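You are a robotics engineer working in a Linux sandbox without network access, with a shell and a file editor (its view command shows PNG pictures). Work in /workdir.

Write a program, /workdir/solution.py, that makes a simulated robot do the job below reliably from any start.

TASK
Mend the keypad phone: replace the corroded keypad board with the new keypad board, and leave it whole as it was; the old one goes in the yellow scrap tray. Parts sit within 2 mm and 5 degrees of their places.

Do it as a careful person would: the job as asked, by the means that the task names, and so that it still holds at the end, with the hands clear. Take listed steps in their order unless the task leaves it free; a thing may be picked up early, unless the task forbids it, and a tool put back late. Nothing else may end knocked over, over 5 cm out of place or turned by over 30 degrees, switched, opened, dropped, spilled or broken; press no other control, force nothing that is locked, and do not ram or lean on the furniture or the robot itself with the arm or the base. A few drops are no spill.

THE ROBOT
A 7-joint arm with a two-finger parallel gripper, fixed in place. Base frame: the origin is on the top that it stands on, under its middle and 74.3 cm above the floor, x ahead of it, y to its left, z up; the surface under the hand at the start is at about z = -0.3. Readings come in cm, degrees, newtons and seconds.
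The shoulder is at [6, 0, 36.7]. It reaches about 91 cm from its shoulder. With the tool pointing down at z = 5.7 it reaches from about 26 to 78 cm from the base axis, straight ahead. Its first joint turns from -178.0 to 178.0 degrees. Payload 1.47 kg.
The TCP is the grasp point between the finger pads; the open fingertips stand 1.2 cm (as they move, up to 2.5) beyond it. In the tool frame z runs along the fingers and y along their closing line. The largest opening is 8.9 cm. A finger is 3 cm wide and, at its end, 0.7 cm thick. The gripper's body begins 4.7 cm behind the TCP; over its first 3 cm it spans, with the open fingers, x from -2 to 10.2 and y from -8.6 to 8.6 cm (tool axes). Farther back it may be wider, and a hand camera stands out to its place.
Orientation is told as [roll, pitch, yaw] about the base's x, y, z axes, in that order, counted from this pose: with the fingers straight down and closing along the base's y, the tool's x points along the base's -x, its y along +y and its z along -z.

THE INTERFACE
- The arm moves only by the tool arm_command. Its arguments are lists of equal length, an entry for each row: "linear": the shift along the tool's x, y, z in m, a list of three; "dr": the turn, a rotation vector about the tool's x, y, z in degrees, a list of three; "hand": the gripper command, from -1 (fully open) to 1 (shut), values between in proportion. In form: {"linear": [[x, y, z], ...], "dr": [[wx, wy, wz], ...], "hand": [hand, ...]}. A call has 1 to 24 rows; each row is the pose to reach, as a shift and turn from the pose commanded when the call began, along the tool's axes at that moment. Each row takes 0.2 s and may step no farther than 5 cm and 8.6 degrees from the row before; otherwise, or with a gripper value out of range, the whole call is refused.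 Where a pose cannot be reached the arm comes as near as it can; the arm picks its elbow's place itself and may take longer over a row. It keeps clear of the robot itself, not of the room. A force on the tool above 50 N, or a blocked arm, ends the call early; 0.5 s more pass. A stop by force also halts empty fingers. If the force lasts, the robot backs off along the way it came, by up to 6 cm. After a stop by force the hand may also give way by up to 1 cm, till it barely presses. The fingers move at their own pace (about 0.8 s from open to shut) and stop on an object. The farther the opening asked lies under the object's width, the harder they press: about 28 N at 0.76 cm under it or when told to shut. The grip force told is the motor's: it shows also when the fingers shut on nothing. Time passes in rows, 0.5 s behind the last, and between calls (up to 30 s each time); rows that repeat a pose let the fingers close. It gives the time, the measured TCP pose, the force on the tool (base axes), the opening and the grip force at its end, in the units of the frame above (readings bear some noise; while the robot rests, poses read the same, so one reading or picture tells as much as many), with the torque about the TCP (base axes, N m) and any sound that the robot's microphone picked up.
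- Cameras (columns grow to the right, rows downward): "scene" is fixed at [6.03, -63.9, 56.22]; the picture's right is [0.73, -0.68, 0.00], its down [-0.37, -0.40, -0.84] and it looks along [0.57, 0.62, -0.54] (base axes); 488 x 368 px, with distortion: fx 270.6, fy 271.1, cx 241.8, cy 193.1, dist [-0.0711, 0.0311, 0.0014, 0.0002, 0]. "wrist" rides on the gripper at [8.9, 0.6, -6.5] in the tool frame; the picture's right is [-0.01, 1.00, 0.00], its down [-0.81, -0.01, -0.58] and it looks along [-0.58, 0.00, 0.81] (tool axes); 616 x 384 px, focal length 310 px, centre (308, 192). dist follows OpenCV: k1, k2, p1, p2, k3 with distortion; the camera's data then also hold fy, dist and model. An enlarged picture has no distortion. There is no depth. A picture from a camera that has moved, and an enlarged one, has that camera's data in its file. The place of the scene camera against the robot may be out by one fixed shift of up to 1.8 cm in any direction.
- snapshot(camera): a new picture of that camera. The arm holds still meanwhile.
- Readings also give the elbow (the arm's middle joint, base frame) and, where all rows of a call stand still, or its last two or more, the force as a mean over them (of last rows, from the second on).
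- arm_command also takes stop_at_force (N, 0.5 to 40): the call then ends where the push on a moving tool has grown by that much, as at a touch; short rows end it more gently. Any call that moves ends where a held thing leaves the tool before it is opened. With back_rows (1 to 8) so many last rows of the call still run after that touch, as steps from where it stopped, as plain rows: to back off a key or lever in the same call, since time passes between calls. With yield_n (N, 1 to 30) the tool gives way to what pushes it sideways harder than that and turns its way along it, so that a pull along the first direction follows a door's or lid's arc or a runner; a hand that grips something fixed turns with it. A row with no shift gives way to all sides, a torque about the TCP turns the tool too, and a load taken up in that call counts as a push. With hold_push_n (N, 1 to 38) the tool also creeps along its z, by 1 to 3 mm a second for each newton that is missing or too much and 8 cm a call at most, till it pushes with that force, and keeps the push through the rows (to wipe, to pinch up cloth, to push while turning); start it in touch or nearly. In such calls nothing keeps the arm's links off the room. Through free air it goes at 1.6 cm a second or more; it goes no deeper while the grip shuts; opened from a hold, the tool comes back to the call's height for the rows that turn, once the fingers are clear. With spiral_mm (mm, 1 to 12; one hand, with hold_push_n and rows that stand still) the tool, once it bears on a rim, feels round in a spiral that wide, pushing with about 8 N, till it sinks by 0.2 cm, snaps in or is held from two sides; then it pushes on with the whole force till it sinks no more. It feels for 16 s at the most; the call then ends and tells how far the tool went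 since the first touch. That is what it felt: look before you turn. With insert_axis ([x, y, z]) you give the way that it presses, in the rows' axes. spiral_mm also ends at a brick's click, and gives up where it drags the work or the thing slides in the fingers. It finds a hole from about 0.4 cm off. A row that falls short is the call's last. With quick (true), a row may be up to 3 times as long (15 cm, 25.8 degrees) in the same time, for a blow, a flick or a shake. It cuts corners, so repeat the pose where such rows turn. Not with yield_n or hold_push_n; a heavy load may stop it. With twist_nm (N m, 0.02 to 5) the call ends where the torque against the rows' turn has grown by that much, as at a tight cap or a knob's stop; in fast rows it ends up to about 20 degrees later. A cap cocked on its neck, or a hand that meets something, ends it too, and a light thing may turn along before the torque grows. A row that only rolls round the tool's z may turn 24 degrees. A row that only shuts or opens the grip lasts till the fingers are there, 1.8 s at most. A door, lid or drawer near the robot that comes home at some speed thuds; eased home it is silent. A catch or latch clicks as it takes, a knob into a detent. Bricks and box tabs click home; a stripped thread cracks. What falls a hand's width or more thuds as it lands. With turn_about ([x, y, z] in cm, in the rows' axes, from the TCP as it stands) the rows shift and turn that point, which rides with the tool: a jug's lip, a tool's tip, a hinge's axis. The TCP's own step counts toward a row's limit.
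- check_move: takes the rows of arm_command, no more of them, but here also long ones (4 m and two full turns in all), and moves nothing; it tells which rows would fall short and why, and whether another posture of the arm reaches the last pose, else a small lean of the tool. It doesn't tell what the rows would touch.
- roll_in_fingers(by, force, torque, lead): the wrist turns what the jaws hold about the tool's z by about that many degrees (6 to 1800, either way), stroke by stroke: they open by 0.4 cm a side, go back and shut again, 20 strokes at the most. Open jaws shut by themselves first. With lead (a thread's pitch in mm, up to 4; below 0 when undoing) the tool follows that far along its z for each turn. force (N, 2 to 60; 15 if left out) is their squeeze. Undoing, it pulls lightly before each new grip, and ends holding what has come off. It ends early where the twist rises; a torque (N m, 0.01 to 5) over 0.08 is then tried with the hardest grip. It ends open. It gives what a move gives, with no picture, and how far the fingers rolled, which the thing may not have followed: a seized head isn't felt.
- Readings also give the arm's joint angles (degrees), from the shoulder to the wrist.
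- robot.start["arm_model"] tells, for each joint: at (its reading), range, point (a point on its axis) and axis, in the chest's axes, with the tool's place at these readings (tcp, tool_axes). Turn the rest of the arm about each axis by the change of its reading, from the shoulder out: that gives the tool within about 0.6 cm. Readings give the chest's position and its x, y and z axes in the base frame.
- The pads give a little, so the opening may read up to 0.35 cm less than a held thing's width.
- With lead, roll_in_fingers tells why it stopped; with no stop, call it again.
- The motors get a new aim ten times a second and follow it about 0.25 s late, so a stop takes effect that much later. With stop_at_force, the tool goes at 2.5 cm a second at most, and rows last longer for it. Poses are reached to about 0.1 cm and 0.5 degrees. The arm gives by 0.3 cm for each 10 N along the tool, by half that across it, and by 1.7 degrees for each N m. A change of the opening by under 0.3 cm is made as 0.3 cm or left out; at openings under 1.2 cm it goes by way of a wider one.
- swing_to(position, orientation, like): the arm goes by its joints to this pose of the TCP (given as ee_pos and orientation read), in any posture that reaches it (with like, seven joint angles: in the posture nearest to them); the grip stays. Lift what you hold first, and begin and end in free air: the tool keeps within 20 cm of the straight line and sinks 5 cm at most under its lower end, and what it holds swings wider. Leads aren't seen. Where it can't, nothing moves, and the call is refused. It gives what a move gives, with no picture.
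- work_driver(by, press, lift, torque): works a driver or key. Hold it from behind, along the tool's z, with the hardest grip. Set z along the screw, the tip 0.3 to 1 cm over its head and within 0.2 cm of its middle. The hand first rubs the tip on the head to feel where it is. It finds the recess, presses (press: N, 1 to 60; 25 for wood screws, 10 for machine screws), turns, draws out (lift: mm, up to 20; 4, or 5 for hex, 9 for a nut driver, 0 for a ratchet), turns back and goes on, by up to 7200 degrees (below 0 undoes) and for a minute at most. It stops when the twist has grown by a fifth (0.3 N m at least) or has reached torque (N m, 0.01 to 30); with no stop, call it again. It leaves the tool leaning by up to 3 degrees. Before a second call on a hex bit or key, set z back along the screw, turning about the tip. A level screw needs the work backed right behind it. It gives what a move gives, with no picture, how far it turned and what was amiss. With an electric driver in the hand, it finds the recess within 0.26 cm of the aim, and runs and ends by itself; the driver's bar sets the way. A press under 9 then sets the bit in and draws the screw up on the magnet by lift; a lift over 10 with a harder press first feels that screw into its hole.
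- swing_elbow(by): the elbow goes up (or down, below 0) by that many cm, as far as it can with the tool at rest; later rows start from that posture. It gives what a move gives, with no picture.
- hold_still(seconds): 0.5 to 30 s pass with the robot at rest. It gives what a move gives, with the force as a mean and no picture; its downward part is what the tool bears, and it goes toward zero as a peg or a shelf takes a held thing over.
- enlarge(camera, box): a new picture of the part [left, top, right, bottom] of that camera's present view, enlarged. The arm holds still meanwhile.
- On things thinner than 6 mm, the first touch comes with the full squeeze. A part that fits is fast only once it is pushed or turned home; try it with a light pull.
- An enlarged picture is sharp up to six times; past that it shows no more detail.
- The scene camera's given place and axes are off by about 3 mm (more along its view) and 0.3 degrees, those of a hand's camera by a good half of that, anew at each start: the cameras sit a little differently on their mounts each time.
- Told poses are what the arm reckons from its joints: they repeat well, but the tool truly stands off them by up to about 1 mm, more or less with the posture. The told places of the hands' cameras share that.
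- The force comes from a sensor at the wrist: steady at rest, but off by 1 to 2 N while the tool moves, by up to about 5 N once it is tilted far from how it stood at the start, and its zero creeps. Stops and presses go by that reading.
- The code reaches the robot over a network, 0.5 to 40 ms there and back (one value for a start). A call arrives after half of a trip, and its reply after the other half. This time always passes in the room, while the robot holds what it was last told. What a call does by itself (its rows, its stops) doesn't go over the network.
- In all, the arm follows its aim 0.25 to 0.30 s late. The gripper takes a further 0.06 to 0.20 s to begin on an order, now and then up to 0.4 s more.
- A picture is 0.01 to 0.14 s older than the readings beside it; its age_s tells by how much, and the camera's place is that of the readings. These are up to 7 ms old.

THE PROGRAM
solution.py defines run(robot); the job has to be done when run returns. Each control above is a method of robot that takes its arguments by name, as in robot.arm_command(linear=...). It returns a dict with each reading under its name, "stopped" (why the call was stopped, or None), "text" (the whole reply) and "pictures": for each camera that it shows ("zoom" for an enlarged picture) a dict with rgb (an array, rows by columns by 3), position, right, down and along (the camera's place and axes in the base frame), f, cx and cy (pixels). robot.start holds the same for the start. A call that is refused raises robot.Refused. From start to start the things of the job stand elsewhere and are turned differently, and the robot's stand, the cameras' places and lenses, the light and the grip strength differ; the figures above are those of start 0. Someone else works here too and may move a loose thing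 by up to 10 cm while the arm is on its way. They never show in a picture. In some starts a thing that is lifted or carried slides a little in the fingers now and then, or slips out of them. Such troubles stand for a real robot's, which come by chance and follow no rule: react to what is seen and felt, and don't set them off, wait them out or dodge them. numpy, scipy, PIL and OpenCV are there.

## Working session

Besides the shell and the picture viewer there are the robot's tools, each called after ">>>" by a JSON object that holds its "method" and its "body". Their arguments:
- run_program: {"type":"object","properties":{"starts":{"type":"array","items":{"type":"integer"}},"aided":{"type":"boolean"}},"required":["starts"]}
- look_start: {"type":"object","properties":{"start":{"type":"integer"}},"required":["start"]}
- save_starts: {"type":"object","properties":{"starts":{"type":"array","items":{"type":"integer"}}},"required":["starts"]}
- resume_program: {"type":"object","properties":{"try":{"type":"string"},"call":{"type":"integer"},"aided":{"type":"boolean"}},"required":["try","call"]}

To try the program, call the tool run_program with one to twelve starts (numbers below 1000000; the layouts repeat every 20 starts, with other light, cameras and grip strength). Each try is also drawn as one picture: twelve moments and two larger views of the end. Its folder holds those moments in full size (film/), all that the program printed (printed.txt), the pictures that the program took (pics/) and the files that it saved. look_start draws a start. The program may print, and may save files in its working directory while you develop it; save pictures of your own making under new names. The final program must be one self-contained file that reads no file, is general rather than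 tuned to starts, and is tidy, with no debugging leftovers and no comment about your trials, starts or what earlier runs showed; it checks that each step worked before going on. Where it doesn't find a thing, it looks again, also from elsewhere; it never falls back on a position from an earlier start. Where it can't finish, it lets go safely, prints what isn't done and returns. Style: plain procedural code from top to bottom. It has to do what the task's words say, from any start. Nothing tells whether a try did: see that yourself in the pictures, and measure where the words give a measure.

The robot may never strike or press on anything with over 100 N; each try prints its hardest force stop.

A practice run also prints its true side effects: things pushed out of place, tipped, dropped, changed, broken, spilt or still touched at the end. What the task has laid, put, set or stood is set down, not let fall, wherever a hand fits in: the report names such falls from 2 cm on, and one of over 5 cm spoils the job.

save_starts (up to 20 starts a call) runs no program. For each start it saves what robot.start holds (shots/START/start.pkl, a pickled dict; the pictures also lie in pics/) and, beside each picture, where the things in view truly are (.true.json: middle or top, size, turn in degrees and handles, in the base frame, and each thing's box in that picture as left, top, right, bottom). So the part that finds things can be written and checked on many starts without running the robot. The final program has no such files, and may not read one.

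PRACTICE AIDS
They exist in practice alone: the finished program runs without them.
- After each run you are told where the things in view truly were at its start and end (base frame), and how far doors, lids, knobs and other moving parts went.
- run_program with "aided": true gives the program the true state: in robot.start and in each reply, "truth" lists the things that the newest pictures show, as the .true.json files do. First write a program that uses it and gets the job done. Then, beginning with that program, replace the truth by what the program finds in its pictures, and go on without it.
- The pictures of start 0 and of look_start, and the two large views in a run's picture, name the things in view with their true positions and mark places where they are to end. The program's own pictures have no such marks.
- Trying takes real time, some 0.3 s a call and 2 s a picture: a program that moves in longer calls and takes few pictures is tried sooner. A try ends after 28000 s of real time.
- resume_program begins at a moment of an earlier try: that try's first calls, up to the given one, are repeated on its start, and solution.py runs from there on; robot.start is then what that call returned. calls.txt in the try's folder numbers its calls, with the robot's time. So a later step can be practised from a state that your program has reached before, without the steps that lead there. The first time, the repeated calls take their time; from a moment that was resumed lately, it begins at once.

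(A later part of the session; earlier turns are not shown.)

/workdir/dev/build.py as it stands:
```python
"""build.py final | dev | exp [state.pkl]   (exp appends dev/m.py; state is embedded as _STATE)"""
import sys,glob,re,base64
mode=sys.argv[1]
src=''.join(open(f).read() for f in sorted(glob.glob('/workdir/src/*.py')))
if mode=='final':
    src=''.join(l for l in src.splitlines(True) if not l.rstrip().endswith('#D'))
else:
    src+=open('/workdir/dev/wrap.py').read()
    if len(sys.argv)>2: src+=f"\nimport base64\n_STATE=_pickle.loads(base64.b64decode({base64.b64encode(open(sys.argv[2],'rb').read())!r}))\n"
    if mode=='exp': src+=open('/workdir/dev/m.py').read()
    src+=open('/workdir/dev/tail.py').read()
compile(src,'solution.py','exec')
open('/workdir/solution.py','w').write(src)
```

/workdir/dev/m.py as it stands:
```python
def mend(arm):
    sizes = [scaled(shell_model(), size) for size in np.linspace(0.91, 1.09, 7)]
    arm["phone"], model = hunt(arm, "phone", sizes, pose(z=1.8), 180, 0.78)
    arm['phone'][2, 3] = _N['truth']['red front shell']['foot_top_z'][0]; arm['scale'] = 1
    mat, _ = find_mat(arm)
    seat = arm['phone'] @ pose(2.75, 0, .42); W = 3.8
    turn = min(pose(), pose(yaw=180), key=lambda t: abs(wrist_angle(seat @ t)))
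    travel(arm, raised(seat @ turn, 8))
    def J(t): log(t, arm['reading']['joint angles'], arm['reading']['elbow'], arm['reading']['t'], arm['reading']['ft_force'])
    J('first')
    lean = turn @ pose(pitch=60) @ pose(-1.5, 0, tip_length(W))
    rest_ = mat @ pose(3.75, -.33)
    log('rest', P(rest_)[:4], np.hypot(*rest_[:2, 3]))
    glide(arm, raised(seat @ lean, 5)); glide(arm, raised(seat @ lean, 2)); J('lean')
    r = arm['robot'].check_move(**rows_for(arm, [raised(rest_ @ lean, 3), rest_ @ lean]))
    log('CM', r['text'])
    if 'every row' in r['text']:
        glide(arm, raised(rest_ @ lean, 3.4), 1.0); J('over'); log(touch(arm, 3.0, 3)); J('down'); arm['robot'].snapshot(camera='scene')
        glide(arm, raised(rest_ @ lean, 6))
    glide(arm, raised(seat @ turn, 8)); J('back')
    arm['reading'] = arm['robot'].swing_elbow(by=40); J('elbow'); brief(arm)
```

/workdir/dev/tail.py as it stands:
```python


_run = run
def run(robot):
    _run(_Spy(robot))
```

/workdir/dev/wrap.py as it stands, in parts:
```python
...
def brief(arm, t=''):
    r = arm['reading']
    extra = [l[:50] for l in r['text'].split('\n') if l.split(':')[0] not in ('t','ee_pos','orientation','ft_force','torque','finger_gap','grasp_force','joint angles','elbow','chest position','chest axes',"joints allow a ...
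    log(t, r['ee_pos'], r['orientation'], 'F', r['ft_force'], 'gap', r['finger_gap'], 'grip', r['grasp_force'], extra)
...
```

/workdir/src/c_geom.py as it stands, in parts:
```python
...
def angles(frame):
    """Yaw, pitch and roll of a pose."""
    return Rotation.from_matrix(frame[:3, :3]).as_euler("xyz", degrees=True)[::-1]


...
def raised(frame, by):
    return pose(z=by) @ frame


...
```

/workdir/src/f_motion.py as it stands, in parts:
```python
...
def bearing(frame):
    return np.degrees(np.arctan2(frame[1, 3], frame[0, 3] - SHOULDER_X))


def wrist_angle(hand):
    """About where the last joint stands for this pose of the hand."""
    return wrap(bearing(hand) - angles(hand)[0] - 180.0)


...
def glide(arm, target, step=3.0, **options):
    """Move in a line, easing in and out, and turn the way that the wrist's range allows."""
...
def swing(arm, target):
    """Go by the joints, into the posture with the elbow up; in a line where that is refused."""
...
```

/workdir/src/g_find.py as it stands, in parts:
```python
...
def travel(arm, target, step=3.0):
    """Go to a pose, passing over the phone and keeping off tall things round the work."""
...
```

```bash
cd /workdir; for r in 0 4 8 15 16 2 6; do echo == $r; bash dev/L 040_start$r | grep -v hunt; done
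```

```text
== 0
[15|5] first [34.7, 25.0, -5.4, 125.8, 4.7, 29.6, 31.3] [20.41, 9.42, 61.0] 25.9 [-.1, .2, -.1]
[15|5] rest [30.333 25.625 .87 -5.159] 39.70748246871266
[17|5] lean [112.5, 77.8, -47.8, 144.5, 28.8, -26.4, 74.2] [-1.59, 28.59, 39.39] 30.5 [.5, -.6, -.3]
[18|5] CM would fall short: row 1, 2 (row 1: the arm would meet the robot's body; short by 11.9 cm and .0 degrees; another posture of the arm reaches the last pose)
[19|5] back [35.2, 24.8, -5.8, 126.3, 5.3, 28.9, 31.0] [20.18, 9.41, 61.11] 33.9 [-.2, .1, .2]
[20|5] elbow [35.2, 24.8, -5.9, 126.3, 5.3, 28.9, 31.0] [20.18, 9.41, 61.11] 34.7 [-.2, .2, .1]
[20|5] [47.97, 23.35, 10.25] [-.2, .1, 174.3] F [-.2, .2, .1] gap 8.89 grip .0 ['out of reach, approached as far as the arm can: ro']
== 4
[17|6] first [35.4, 27.0, -5.1, 123.3, 5.0, 29.7, 27.4] [20.9, 9.99, 60.4] 28.3 [-.2, -.1, .1]
[17|6] rest [30.639 25.681 .67 -1.556] 39.978183116032326
[19|6] lean [110.0, 79.0, -48.4, 143.8, 23.9, -32.0, 75.7] [-.39, 29.0, 38.89] 32.5 [-.2, -.3, .1]
[20|6] CM would fall short: row 1, 2 (row 1: the arm would meet the robot's body; short by 12.2 cm and .0 degrees; another posture of the arm reaches the last pose)
[21|6] back [28.7, 26.8, 1.5, 123.4, -1.8, 29.7, 32.4] [21.6, 8.69, 60.48] 35.9 [.1, .2, .3]
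[22|6] elbow [28.8, 26.8, 1.4, 123.4, -1.8, 29.7, 32.4] [21.6, 8.69, 60.48] 36.7 [.0, .1, .2]
[22|6] [48.65, 24.82, 10.01] [.1, .3, 179.1] F [.0, .1, .2] gap 8.88 grip .0 ['out of reach, approached as far as the arm can: ro']
== 8
[15|5] first [35.8, 27.0, -3.6, 122.4, 3.3, 30.7, 27.6] [20.81, 10.3, 60.38] 26.2 [.2, .1, .1]
[15|5] rest [30.104 26.115 .87 2.333] 39.85235305612149
[17|5] lean [110.1, 77.9, -47.9, 143.6, 24.3, -34.2, 73.0] [-.4, 28.9, 39.4] 30.5 [-1.1, .6, 2.2]
[18|5] CM would fall short: row 1, 2 (row 1: the arm would meet the robot's body; short by 12.2 cm and .0 degrees; another posture of the arm reaches the last pose)
[19|5] back [29.8, 26.9, 2.2, 122.6, -1.7, 30.4, 30.9] [21.51, 9.11, 60.5] 34.0 [.1, .0, .0]
[20|5] elbow [29.9, 26.8, 2.2, 122.7, -1.7, 30.3, 30.9] [21.41, 9.11, 60.48] 34.8 [-.1, -.4, .2]
[20|5] [47.99, 26.37, 10.23] [-.2, .1, -177.6] F [-.1, -.4, .2] gap 8.88 grip .0 ['out of reach, approached as far as the arm can: ro']
== 15
[15|5] first [29.3, 30.1, -4.7, 118.3, 4.4, 31.9, 28.2] [23.0, 9.01, 59.41] 26.8 [.2, -.2, .1]
[15|5] rest [34.922 24.188 .37 -6.667] 42.480614721544086
[17|5] lean [101.1, 79.1, -48.4, 139.4, 25.4, -30.6, 71.8] [4.19, 29.59, 38.8] 31.1 [1.0, -.3, -1.5]
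[18|5] CM would fall short: row 1, 2 (row 1: the arm would meet the robot's body; short by 9.0 cm and .0 degrees; another posture of the arm reaches the last pose)
[19|5] back [24.8, 29.9, -.1, 118.4, -.2, 31.6, 31.5] [23.39, 8.0, 59.52] 34.5 [.0, -.2, -.2]
[20|5] elbow [24.8, 29.9, -.2, 118.5, -.3, 31.6, 31.5] [23.39, 8.0, 59.52] 35.3 [.1, -.3, -.1]
[20|5] [52.67, 21.39, 9.71] [.2, .1, 173.4] F [.1, -.3, -.1] gap 8.87 grip .0 ['out of reach, approached as far as the arm can: ro']
== 16
[15|5] first [-8.7, 36.3, -6.5, 106.9, 6.4, 37.3, 24.3] [27.19, -3.91, 57.21] 28.3 [.0, .3, -.1]
[15|5] rest [47.401 -1.542 .47 -43.333] 47.42627877727071
[17|5] lean [52.7, 77.5, -47.5, 131.7, 25.9, -32.8, 62.7] [26.91, 20.99, 39.59] 33.5 [1.5, 1.4, -2.3]
[18|5] CM every row is in reach
[20|5] over [92.5, 76.1, -41.0, 148.8, 52.5, -17.3, 65.3] [8.11, 29.5, 39.9] 40.5 [1.6, 1.5, -2.5]
[22|5] False
[22|5] down [91.2, 81.0, -37.8, 144.9, 53.9, -17.6, 67.6] [8.59, 29.6, 37.21] 47.9 [1.7, 1.3, -2.2]
[25|5] back [-4.2, 36.7, -11.2, 107.1, 10.9, 37.1, 21.4] [27.5, -2.59, 57.09] 52.5 [.1, -.1, .0]
[26|5] elbow [-4.2, 36.6, -11.2, 107.2, 10.9, 37.0, 21.5] [27.5, -2.59, 57.09] 53.4 [.3, .1, -.1]
[26|5] [59.97, -14.16, 9.83] [.0, .2, 136.7] F [.3, .1, -.1] gap 8.9 grip .1 ['out of reach, approached as far as the arm can: ro']
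== 2
[3|1] SWING REFUSED
[16|5] first [16.2, 12.0, .7, 147.6, -.8, 20.4, -24.5] [16.71, 3.19, 64.3] 32.5 [-.3, .3, .1]
[16|5] rest [56.123 22.438 .87 -138.556] 60.44188857858881
[18|5] lean [-81.5, 84.1, 41.1, 163.4, -21.6, -42.6, -95.4] [13.81, -28.7, 35.81] 36.8 [-.5, .8, .8]
[19|5] CM every row is in reach
[21|5] over [-47.3, 90.3, 59.0, 137.0, -1.3, -48.2, -88.7] [29.2, -18.51, 33.8] 43.7 [-.8, .7, .7]
[23|5] False
[23|5] down [-47.2, 95.2, 56.4, 133.6, -5.1, -47.4, -90.1] [28.79, -18.29, 31.08] 51.0 [-.6, .9, .7]
[26|5] back [40.5, 12.9, -21.5, 147.4, 12.7, 20.9, -34.4] [15.83, 5.9, 64.19] 55.6 [.2, .0, .3]
[27|5] elbow [40.5, 13.0, -21.4, 147.4, 12.8, 21.0, -34.5] [15.9, 5.9, 64.19] 56.5 [.0, .2, -.1]
[27|5] [42.41, 11.01, 10.22] [.2, .0, -137.9] F [.0, .2, -.1] gap 8.88 grip .0 ['out of reach, approached as far as the arm can: ro']
== 6
[15|5] first [10.9, 5.7, .7, 157.8, .4, 16.5, -28.9] [13.99, 1.58, 65.29] 26.7 [.3, .0, .0]
[15|5] rest [52.397 17.864 .67 -139.444] 55.35847383919367
[17|5] lean [30.4, 35.3, -38.2, 165.7, 133.4, 85.1, -175.1] [25.18, 7.5, 58.22] 31.3 [-.1, -.3, .1]
[18|5] CM every row is in reach
[20|5] over [39.6, 36.1, -25.2, 141.8, 150.3, 61.9, -162.4] [23.69, 11.67, 57.61] 38.4 [-.1, -.3, .0]
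[22|5] False
[22|5] down [38.4, 42.4, -23.6, 139.2, 152.5, 65.5, -163.3] [25.6, 12.81, 55.09] 45.8 [.0, .0, .2]
[25|5] back [61.8, 8.9, -45.4, 157.1, 21.0, 17.7, -43.4] [13.19, 5.4, 65.1] 50.4 [.3, -.2, .0]
[26|5] elbow [61.7, 8.9, -45.4, 157.1, 21.1, 17.7, -43.5] [13.19, 5.4, 65.1] 51.3 [.0, -.2, .0]
[26|5] [38.26, 6.68, 10.0] [.1, .1, -140.0] F [.0, -.2, .0] gap 8.88 grip .0 ['out of reach, approached as far as the arm can: ro']
```

```bash
cd /workdir; python - <<'E'
p='/workdir/dev/m.py'; s=open(p).read()
s=s.replace("travel(arm, raised(seat @ turn, 8))","travel(arm, raised(seat @ turn, 12))")
s=s.replace("glide(arm, raised(seat @ lean, 5)); glide","""T = raised(seat @ lean, 9)
    arm['reading'] = arm['robot'].swing_to(position=T[:3, 3].tolist(), orientation=angles(T)[::-1].tolist(), like=[bearing(T), 30, 0, 140, 0, -60, wrist_angle(T)]); arm['aim'] = T; J('swung'); brief(arm)
    glide""")
s=s.replace("""    glide(arm, raised(seat @ turn, 8)); J('back')
    arm['reading'] = arm['robot'].swing_elbow(by=40); J('elbow'); brief(arm)""","""    glide(arm, T); J('up'); swing(arm, raised(seat @ turn, 12)); J('back')""")
open(p,'w').write(s)
E
python dev/build.py exp
```

```text
(no output)
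```

>>> {"method": "run_program", "body": {"starts": [0,8,2,6], "aided": true}}

```text
start 0: the program ran to its end; ended at 35 s after 21 calls; force stops 0; side effects: none; picture: runs/041_start0/film.png
truly, at the start (base frame, cm): new keypad board middle [64.6, 26.2, 1.1], turned -6.0 degrees; rubber keymat middle [48.1, 23.6, 2.5], turned -6.0 degrees; red front shell middle [45.3, 23.8, 2.2], turned -6.0 degrees; yellow scrap tray top [52.1, 10.1, 0.1], turned 15.0 degrees; spare parts mat middle [26.5, 26.6, 0.2], turned -6.0 degrees; keypad phone leaflet middle [47.9, 49.7, 13.8], turned -6.0 degrees
truly, at the end (base frame, cm): new keypad board middle [64.6, 26.2, 1.1], turned -6.0 degrees; rubber keymat middle [48.1, 23.6, 2.5], turned -6.0 degrees; red front shell middle [45.3, 23.8, 2.2], turned -6.0 degrees; yellow scrap tray top [52.1, 10.1, 0.1], turned 15.0 degrees; yellow scrap tray middle [52.1, 10.1, 0.8], turned 15.0 degrees; keypad phone leaflet middle [47.9, 49.7, 13.8], turned -6.0 degrees; circuit board mat middle [65.0, 29.5, 0.3], turned -6.0 degrees; spare parts mat middle [26.5, 26.6, 0.2], turned -6.0 degrees
The phone is mended and the corroded board is in the scrap tray.

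start 8: the program ran to its end; ended at 35 s after 21 calls; force stops 0; side effects: none; picture: runs/041_start8/film.png
truly, at the start (base frame, cm): new keypad board middle [64.9, 32.1, 1.1], turned 8.0 degrees; rubber keymat middle [47.8, 26.5, 2.5], turned 3.0 degrees; red front shell middle [45.0, 26.4, 2.2], turned 3.0 degrees; yellow scrap tray top [63.7, 10.3, 0.0], turned 19.0 degrees; copper heat plate middle [11.5, 31.7, 0.9], turned 3.0 degrees; camera bezel middle [11.5, 25.4, 0.9], turned 3.0 degrees; link ribbon middle [5.9, 37.1, 1.0], turned 3.0 degrees; spare parts mat middle [25.9, 26.5, 0.2], turned 3.0 degrees; selfie camera middle [11.5, 19.9, 1.0], turned 3.0 degrees; small parts mat middle [6.5, 25.6, 0.2], turned 3.0 degrees; keypad phone leaflet middle [43.6, 53.1, 12.4], turned 2.0 degrees; bare phone chassis middle [-14.0, 23.6, 1.2], turned 3.0 degrees; smartphone leaflet middle [-15.3, 50.9, 12.4], turned 3.0 degrees
truly, at the end (base frame, cm): new keypad board middle [64.9, 32.1, 1.1], turned 8.0 degrees; rubber keymat middle [47.8, 26.5, 2.5], turned 3.0 degrees; red front shell middle [45.0, 26.4, 2.2], turned 3.0 degrees; yellow scrap tray top [63.7, 10.3, 0.0], turned 19.0 degrees; keypad phone leaflet middle [43.6, 53.1, 12.4], turned 2.0 degrees; circuit board mat middle [64.5, 35.3, 0.3], turned 8.0 degrees; yellow scrap tray middle [63.7, 10.3, 0.7], turned 19.0 degrees; spare parts mat middle [25.9, 26.5, 0.2], turned 3.0 degrees
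The phone is mended and the corroded board is in the scrap tray.

start 2: the program ran to its end; ended at 59 s after 29 calls; force stops 0; side effects: none; picture: runs/041_start2/film.png
truly, at the start (base frame, cm): new keypad board middle [31.5, -3.5, 1.1], turned -141.0 degrees; rubber keymat middle [42.3, 10.9, 2.7], turned -138.0 degrees; red front shell middle [44.5, 12.9, 2.3], turned -138.0 degrees; yellow scrap tray top [22.1, 6.6, 0.0], turned -116.0 degrees; keypad phone leaflet middle [62.1, -6.6, 12.8], turned -139.0 degrees; circuit board mat middle [33.8, -6.4, 0.2], turned -141.0 degrees
truly, at the end (base frame, cm): new keypad board middle [31.5, -3.5, 1.1], turned -141.0 degrees; rubber keymat middle [42.3, 10.9, 2.7], turned -138.0 degrees; red front shell middle [44.5, 12.9, 2.3], turned -138.0 degrees; yellow scrap tray top [22.1, 6.6, 0.0], turned -116.0 degrees; keypad phone leaflet middle [62.1, -6.6, 12.8], turned -139.0 degrees; circuit board mat middle [33.8, -6.4, 0.2], turned -141.0 degrees; yellow scrap tray middle [22.1, 6.6, 0.8], turned -116.0 degrees; spare parts mat middle [59.3, 24.7, 0.2], turned -138.0 degrees
The phone is mended and the corroded board is in the scrap tray.

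start 6: the program crashed; ended at 26 s after 16 calls; force stops 0; side effects: none; picture: runs/041_start6/film.png
truly, at the start (base frame, cm): new keypad board middle [26.8, -6.6, 1.1], turned -139.0 degrees; rubber keymat middle [38.6, 6.6, 2.4], turned -140.0 degrees; red front shell middle [40.6, 8.3, 2.1], turned -140.0 degrees; yellow scrap tray top [25.9, 10.2, 0.0], turned -137.0 degrees; yellow scrap tray middle [25.9, 10.2, 0.7], turned -137.0 degrees; spare parts mat middle [55.7, 19.9, 0.2], turned -140.0 degrees; circuit board mat middle [29.1, -9.2, 0.2], turned -139.0 degrees; selfie camera middle [62.6, 33.9, 1.0], turned -140.0 degrees; camera bezel middle [66.1, 29.3, 0.9], turned -140.0 degrees
truly, at the end (base frame, cm): new keypad board middle [26.8, -6.6, 1.1], turned -139.0 degrees; rubber keymat middle [38.6, 6.6, 2.4], turned -140.0 degrees; red front shell middle [40.6, 8.3, 2.1], turned -140.0 degrees; yellow scrap tray top [25.9, 10.2, 0.0], turned -137.0 degrees; yellow scrap tray middle [25.9, 10.2, 0.7], turned -137.0 degrees; circuit board mat middle [29.1, -9.2, 0.2], turned -139.0 degrees; spare parts mat middle [55.7, 19.9, 0.2], turned -140.0 degrees; keypad phone leaflet middle [59.8, -10.9, 13.7], turned -140.0 degrees; camera bezel middle [66.1, 29.3, 0.9], turned -140.0 degrees; copper heat plate middle [70.1, 24.1, 0.8], turned -140.0 degrees; selfie camera middle [62.6, 33.9, 1.0], turned -140.0 degrees; vibration motor middle [60.9, 39.4, 1.0], turned -140.0 degrees; narrow cover plate middle [73.9, 27.3, 0.9], turned -140.0 degrees; small parts mat middle [70.6, 32.5, 0.2], turned -140.0 degrees
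Traceback (most recent call last):
  File "solution.py", line 991, in run
    _run(_Spy(robot))
    ~~~~^^^^^^^^^^^^^
  File "solution.py", line 914, in run
    mend(arm)
    ~~~~^^^^^
  File "solution.py", line 979, in mend
    arm['reading'] = arm['robot'].swing_to(position=T[:3, 3].tolist(), orientation=angles(T)[::-1].tolist(), like=[bearing(T), 30, 0, 140, 0, -60, wrist_angle(T)]); arm['aim'] = T; J('swung'); brief(arm)
                     ~~~~~~~~~~~~~~~~~~~~~^^^^^^^^^^^^^^^^^^^^^^^^^^^^^^^^^^^^^^^^^^^^^^^^^^^^^^^^^^^^^^^^^^^^^^^^^^^^^^^^^^^^^^^^^^^^^^^^^^^^^^^^^^^^^^^^^^^^^^^^^
  File "solution.py", line 949, in call
    r = v(**kw); _N['calls'] += 1; self._note(r); return r
Refused: it found no way there; nothing moved
```

```bash
cd /workdir; for r in 0 8 2 6; do echo == $r; bash dev/L 041_start$r | grep -v hunt; done
```

```text
== 0
[15|5] first [32.8, 19.2, -3.8, 126.0, 2.4, 35.0, 33.1] [18.41, 7.62, 62.7] 25.1 [.2, .1, .6]
[15|5] rest [30.326 25.589 .87 -5.714] 39.679260581702856
[16|5] swung [54.5, 44.2, 4.0, 138.8, 62.6, -63.9, 1.4] [19.7, 19.91, 54.09] 27.8 [.7, -.5, -.5]
[16|5] [46.62, 23.51, 13.78] [.1, 60.1, 174.2] F [.7, -.5, -.5] gap 8.89 grip .0 []
[17|5] lean [54.7, 58.5, 2.8, 131.7, 58.4, -67.2, 8.5] [21.81, 22.79, 47.49] 29.1 [.5, -.4, -.5]
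[18|5] CM would fall short: row 1, 2 (row 1: the arm would meet the robot's body; short by 12.4 cm and .0 degrees; another posture of the arm reaches the last pose)
[19|5] up [54.7, 44.2, 3.8, 138.9, 62.5, -63.8, 1.7] [19.68, 19.91, 54.11] 30.5 [.5, -.7, -.3]
[20|5] back [10.5, 20.2, 18.5, 126.0, -10.5, 35.3, 42.1] [20.21, 4.3, 62.5] 33.2 [-.1, -.1, .1]
== 8
[15|5] first [37.1, 21.6, -5.1, 122.4, 3.5, 36.1, 27.6] [18.81, 9.09, 62.02] 25.4 [-.1, -.1, .0]
[15|5] rest [30.184 26.136 .87 2.556] 39.926752243828176
[16|5] swung [82.2, 46.3, -23.1, 143.2, 52.3, -49.5, 18.2] [11.4, 24.0, 53.41] 27.8 [-1.1, .5, 2.2]
[16|5] [46.63, 26.3, 13.71] [-.2, 59.8, -178.3] F [-1.1, .5, 2.2] gap 8.88 grip .0 []
[17|5] lean [78.5, 60.5, -18.9, 135.9, 50.7, -53.5, 25.5] [13.22, 26.99, 46.8] 29.1 [-1.1, .6, 1.9]
[18|5] CM would fall short: row 1, 2 (row 1: the arm would meet the robot's body; short by 12.4 cm and .0 degrees; another posture of the arm reaches the last pose)
[19|5] up [81.4, 46.1, -22.3, 143.1, 52.5, -49.9, 17.6] [11.59, 23.91, 53.49] 30.5 [-.9, .6, 2.4]
[20|5] back [11.4, 22.9, 20.9, 122.3, -13.2, 36.9, 39.3] [21.22, 5.01, 61.79] 33.0 [.0, -.4, .1]
== 2
[3|1] SWING REFUSED
[16|5] first [17.3, 4.6, -.3, 147.3, .1, 28.3, -25.2] [13.21, 2.2, 65.49] 32.1 [.0, -.1, .0]
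[16|5] rest [56.174 22.559 .87 -138.556] 60.53451113054556
[17|5] swung [-26.3, 44.3, 8.6, 164.1, -48.2, -71.5, -29.3] [28.0, -10.0, 53.99] 34.8 [-.5, 1.3, .5]
[17|5] [41.35, 10.26, 13.76] [.5, 59.9, -137.6] F [-.5, 1.3, .5] gap 8.88 grip .0 []
[18|5] lean [-25.0, 62.4, 7.5, 154.5, -47.0, -76.2, -36.6] [32.01, -11.41, 45.69] 36.2 [-.6, .7, .6]
[19|5] CM every row is in reach
[21|5] over [-12.7, 61.8, 23.1, 132.8, -26.2, -58.7, -27.7] [33.9, -4.2, 46.3] 43.1 [-.6, .6, .8]
[23|5] False
[23|5] down [-11.8, 67.7, 21.7, 128.5, -27.4, -60.0, -28.8] [34.69, -4.01, 43.31] 50.4 [-.3, .7, .7]
[26|5] up [-30.3, 45.0, 11.7, 164.5, -48.1, -69.9, -31.3] [27.59, -11.38, 53.8] 54.1 [-.4, .7, .6]
[27|5] back [14.4, 4.5, 2.6, 147.5, -.4, 28.1, -24.7] [13.19, 2.1, 65.5] 56.8 [.0, .1, -.1]
== 6
[15|5] first [12.7, -3.3, -1.0, 157.8, .2, 25.6, -28.4] [9.48, .69, 66.3] 25.8 [.1, -.1, .1]
[15|5] rest [52.399 17.886 .67 -139.444] 55.36739161336805
```

```bash
cd /workdir; ls -la src; grep -n "Refused" src/*; cat dev/sub.py; grep -l "left the tool" runs/03[56]*/log.txt; for r in $(grep -l "LOST\|not found" runs/03[56]*/log.txt runs/03[56]*/printed.txt); do echo $r; done; tail -qn1 runs/036*/printed.txt
```

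```text
total 72
drwxr-xr-x 2 agent agent  4096 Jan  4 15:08 .
drwxr-xr-x 8 agent agent  4096 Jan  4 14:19 ..
-rw-r--r-- 1 agent agent   341 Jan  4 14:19 a_head.py
-rw-r--r-- 1 agent agent   687 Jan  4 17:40 b_const.py
-rw-r--r-- 1 agent agent  1557 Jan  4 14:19 c_geom.py
-rw-r--r-- 1 agent agent  3906 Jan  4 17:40 d_shapes.py
-rw-r--r-- 1 agent agent  2179 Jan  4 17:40 d_table.py
-rw-r--r-- 1 agent agent 10508 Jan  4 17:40 e_vision.py
-rw-r--r-- 1 agent agent  5138 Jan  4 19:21 f_motion.py
-rw-r--r-- 1 agent agent  5580 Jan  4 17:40 g_find.py
-rw-r--r-- 1 agent agent  9643 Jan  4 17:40 h_handle.py
-rw-r--r-- 1 agent agent  2025 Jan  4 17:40 i_run.py
src/f_motion.py:71:    except arm["robot"].Refused:
def sub(p,*pairs):
    p='/workdir/'+p; s=open(p).read()
    for a,b in pairs:
        assert a in s,(p,a); s=s.replace(a,b)
    open(p,'w').write(s)
runs/035_start0/log.txt
runs/035_start1/log.txt
runs/035_start12/log.txt
runs/035_start15/log.txt
runs/035_start16/log.txt
runs/035_start3/log.txt
runs/035_start4/log.txt
runs/035_start8/log.txt
runs/035_start9/log.txt
runs/036_start0/log.txt
runs/036_start12/log.txt
runs/036_start15/log.txt
runs/036_start16/log.txt
runs/036_start3/log.txt
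runs/036_start7/log.txt
runs/036_start9/log.txt
runs/035_start16/log.txt
runs/035_start5/log.txt
runs/035_start8/log.txt
runs/036_start15/log.txt
runs/036_start16/log.txt
runs/036_start3/log.txt
runs/036_start4/log.txt
runs/036_start9/log.txt
runs/035_start1/printed.txt
runs/035_start12/printed.txt
runs/035_start15/printed.txt
runs/035_start16/printed.txt
runs/035_start3/printed.txt
runs/035_start4/printed.txt
runs/035_start5/printed.txt
runs/035_start6/printed.txt
runs/035_start8/printed.txt
runs/035_start9/printed.txt
runs/036_start16/printed.txt
runs/036_start3/printed.txt
runs/036_start4/printed.txt
Not done: over.
Not done: over.
Not done: over.
Not done: the dome sheet was not found.
Not done: the dome sheet was not found.
Not done: the keymat was not found.
Not done: over.
Not done: over.
```

```bash
cd /workdir; for r in runs/035*; do echo $r $(tail -n1 $r/printed.txt); done; grep -h "left the tool" runs/035_start{0,1,12,15,16,3,4,8,9}/log.txt | sed 's/.*gap/gap/' | cut -c1-110 | sort | awk '{k=$2" "$8} {c[k]++} END{for(k in c) print k, c[k]}' | sort | column -c 200; for s in 16 5 8; do echo == $s; bash dev/L 035_start$s | grep -B6 -A5 -m1 LOST; done
```

```text
runs/035_start0 Not done: the dome sheet could not be put in its place.
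runs/035_start1 Not done: the earpiece was not found.
runs/035_start12 Not done: the new board was not found.
runs/035_start15 Not done: the new board was not found.
runs/035_start16 Not done: the earpiece was not found.
runs/035_start2 Refused: it found no way there; nothing moved
runs/035_start3 Not done: the new board was not found.
runs/035_start4 Not done: the new board was not found.
runs/035_start5 Not done: the keymat was not found.
runs/035_start6 Not done: the new board was not found.
runs/035_start8 Not done: the old board was not found.
runs/035_start9 Not done: the new board was not found.
== 16
[817|151] up [58.2, -12.36, 5.07] [.2, .0, -43.5] F [1.1, -.8, .0] gap 3.84 grip 18.1 []
[817|151] TRUE new keypad board [72.5, -22.7, .8] [10.0, 3.9, .5] -40.0 0 [.6, 1.0]
[817|151] TRUE charging board [26.7, 18.5, .7] [2.1, 2.6, .3] -44.0 0 [.5, .9]
[817|151] TRUE corroded keypad board [58.1, -12.3, 3.0] [10.0, 3.9, .5] -43.0 0 [2.8, 3.2]
[820|151] STOPPED [61.16, -33.54, 6.1] [-.1, .1, 138.0] F [1.4, -.5, .3] gap 3.46 grip .0 ['stopped in row 17: the held thing left the tool; t']
[824|152] measure old board 1 [-.415 .116 . -1.712] .44 free [-.503 .161 .178 -1.853 .607 -.454] .54 bow .0
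[824|152] LOST
[824|152] TRUE new keypad board [72.5, -22.7, .8] [10.0, 3.9, .5] -40.0 0 [.6, 1.0]
[824|152] TRUE charging board [26.7, 18.5, .7] [2.1, 2.6, .3] -44.0 0 [.5, .9]
[824|152] TRUE corroded keypad board [61.3, -33.5, .0] [10.0, 3.9, .5] 136.0 0 [-.2, .3]
[825|152] hover [-.049 .031 .625 -.2 .1 -.1] [-24.3, 60.0, -9.6, 77.2, 12.2, 43.7, 4.0]
[826|152] down [61.26, -33.65, 2.51] [-.1, .1, 138.0] F [1.5, -.5, .5] gap 3.58 grip .1 ['stopped in row 5: the force on the tool changed by']
== 5
[165|35] measure display 1 [.023 -.008 -. -.048] .87 free [.019 -.01 .009 -.002 .14 .277] .87 bow .0
[168|36] measure display 1 [.02 . -. -.037] .86 free [.02 .001 -.003 -.016 .211 .176] .86 bow .0
[171|37] measure keymat 1 [-.287 .01 . -.054] .37 free [-.341 .011 .066 .04 6.613 .165] .64 bow .0
[171|37] up [47.4, 17.7, 5.91] [-.1, .1, -133.6] F [.5, -.3, -.3] gap 2.99 grip .0 []
[171|37] TRUE rubber keymat [47.5, 17.8, 2.4] [4.3, 3.5, .4] -134.0 0 [2.2, 2.6]
[177|38] measure keymat 1 [.426 -.285 . 7.74] .13 free [.357 -.293 .043 7.794 -.098 -.08] .14 bow .0
[177|38] LOST
[177|38] TRUE rubber keymat [47.5, 17.8, 2.4] [4.3, 3.5, .4] -134.0 0 [2.2, 2.6]
[178|38] hover [-.038 .075 .493 .003 .413 -.099] [29.5, 79.0, 4.6, 36.4, -6.4, 70.7, -12.7]
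[179|38] down [65.42, 35.17, 3.64] [-.1, -6.1, -134.2] F [.4, -.1, -.1] gap 2.99 grip .0 []
[180|38] at [-.037 .103 -.007 .003 .413 -.099]
[191|41] measure keymat 3 [.136 -.192 -.229 -.95] .11 free [.225 -.181 -.35 -.848 -.413 -.442] .13 bow .0
== 8
[450|77] measure old board 1 [-.029 .018 -. .075] .73 free [-.022 .019 -.006 .058 -.143 .026] .74 bow .0
[450|77] up [45.03, 26.43, 5.41] [.0, .0, 2.9] F [.7, -.2, .2] gap 4.08 grip 18.5 []
[450|77] TRUE new keypad board [64.9, 32.1, 1.1] [10.6, 4.1, .5] 8.0 0 [.9, 1.4]
[450|77] TRUE corroded keypad board [45.0, 26.4, 3.4] [10.6, 4.1, .5] 3.0 0 [3.2, 3.7]
[452|77] STOPPED [53.02, 19.6, 6.37] [.1, -.1, -67.3] F [.0, .6, .5] gap 3.84 grip .1 ['stopped in row 17: the held thing left the tool; t']
[456|78] measure old board 1 [-.461 -.317 . 4.07] .15 free [-.469 -.31 .027 4.035 .269 -1.094] .17 bow .0
[456|78] LOST
[456|78] TRUE new keypad board [64.9, 32.1, 1.1] [10.6, 4.1, .5] 8.0 0 [.9, 1.4]
[456|78] TRUE corroded keypad board [52.1, 20.9, 1.5] [10.6, 4.1, .5] -49.0 18 [-.4, 3.3]
[464|78] hover [-.022 -.031 .645 -.016 -. -.] [17.1, 49.8, -7.6, 96.8, 10.3, 34.1, -14.7]
[465|78] down [63.74, 10.42, 2.46] [.0, .0, -161.6] F [.5, .1, .8] gap 3.84 grip .0 ['stopped in row 6: the force on the tool changed by']
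[466|78] at [-.028 -.05 .215 -.016 -. -.]bash: column: command not found
```

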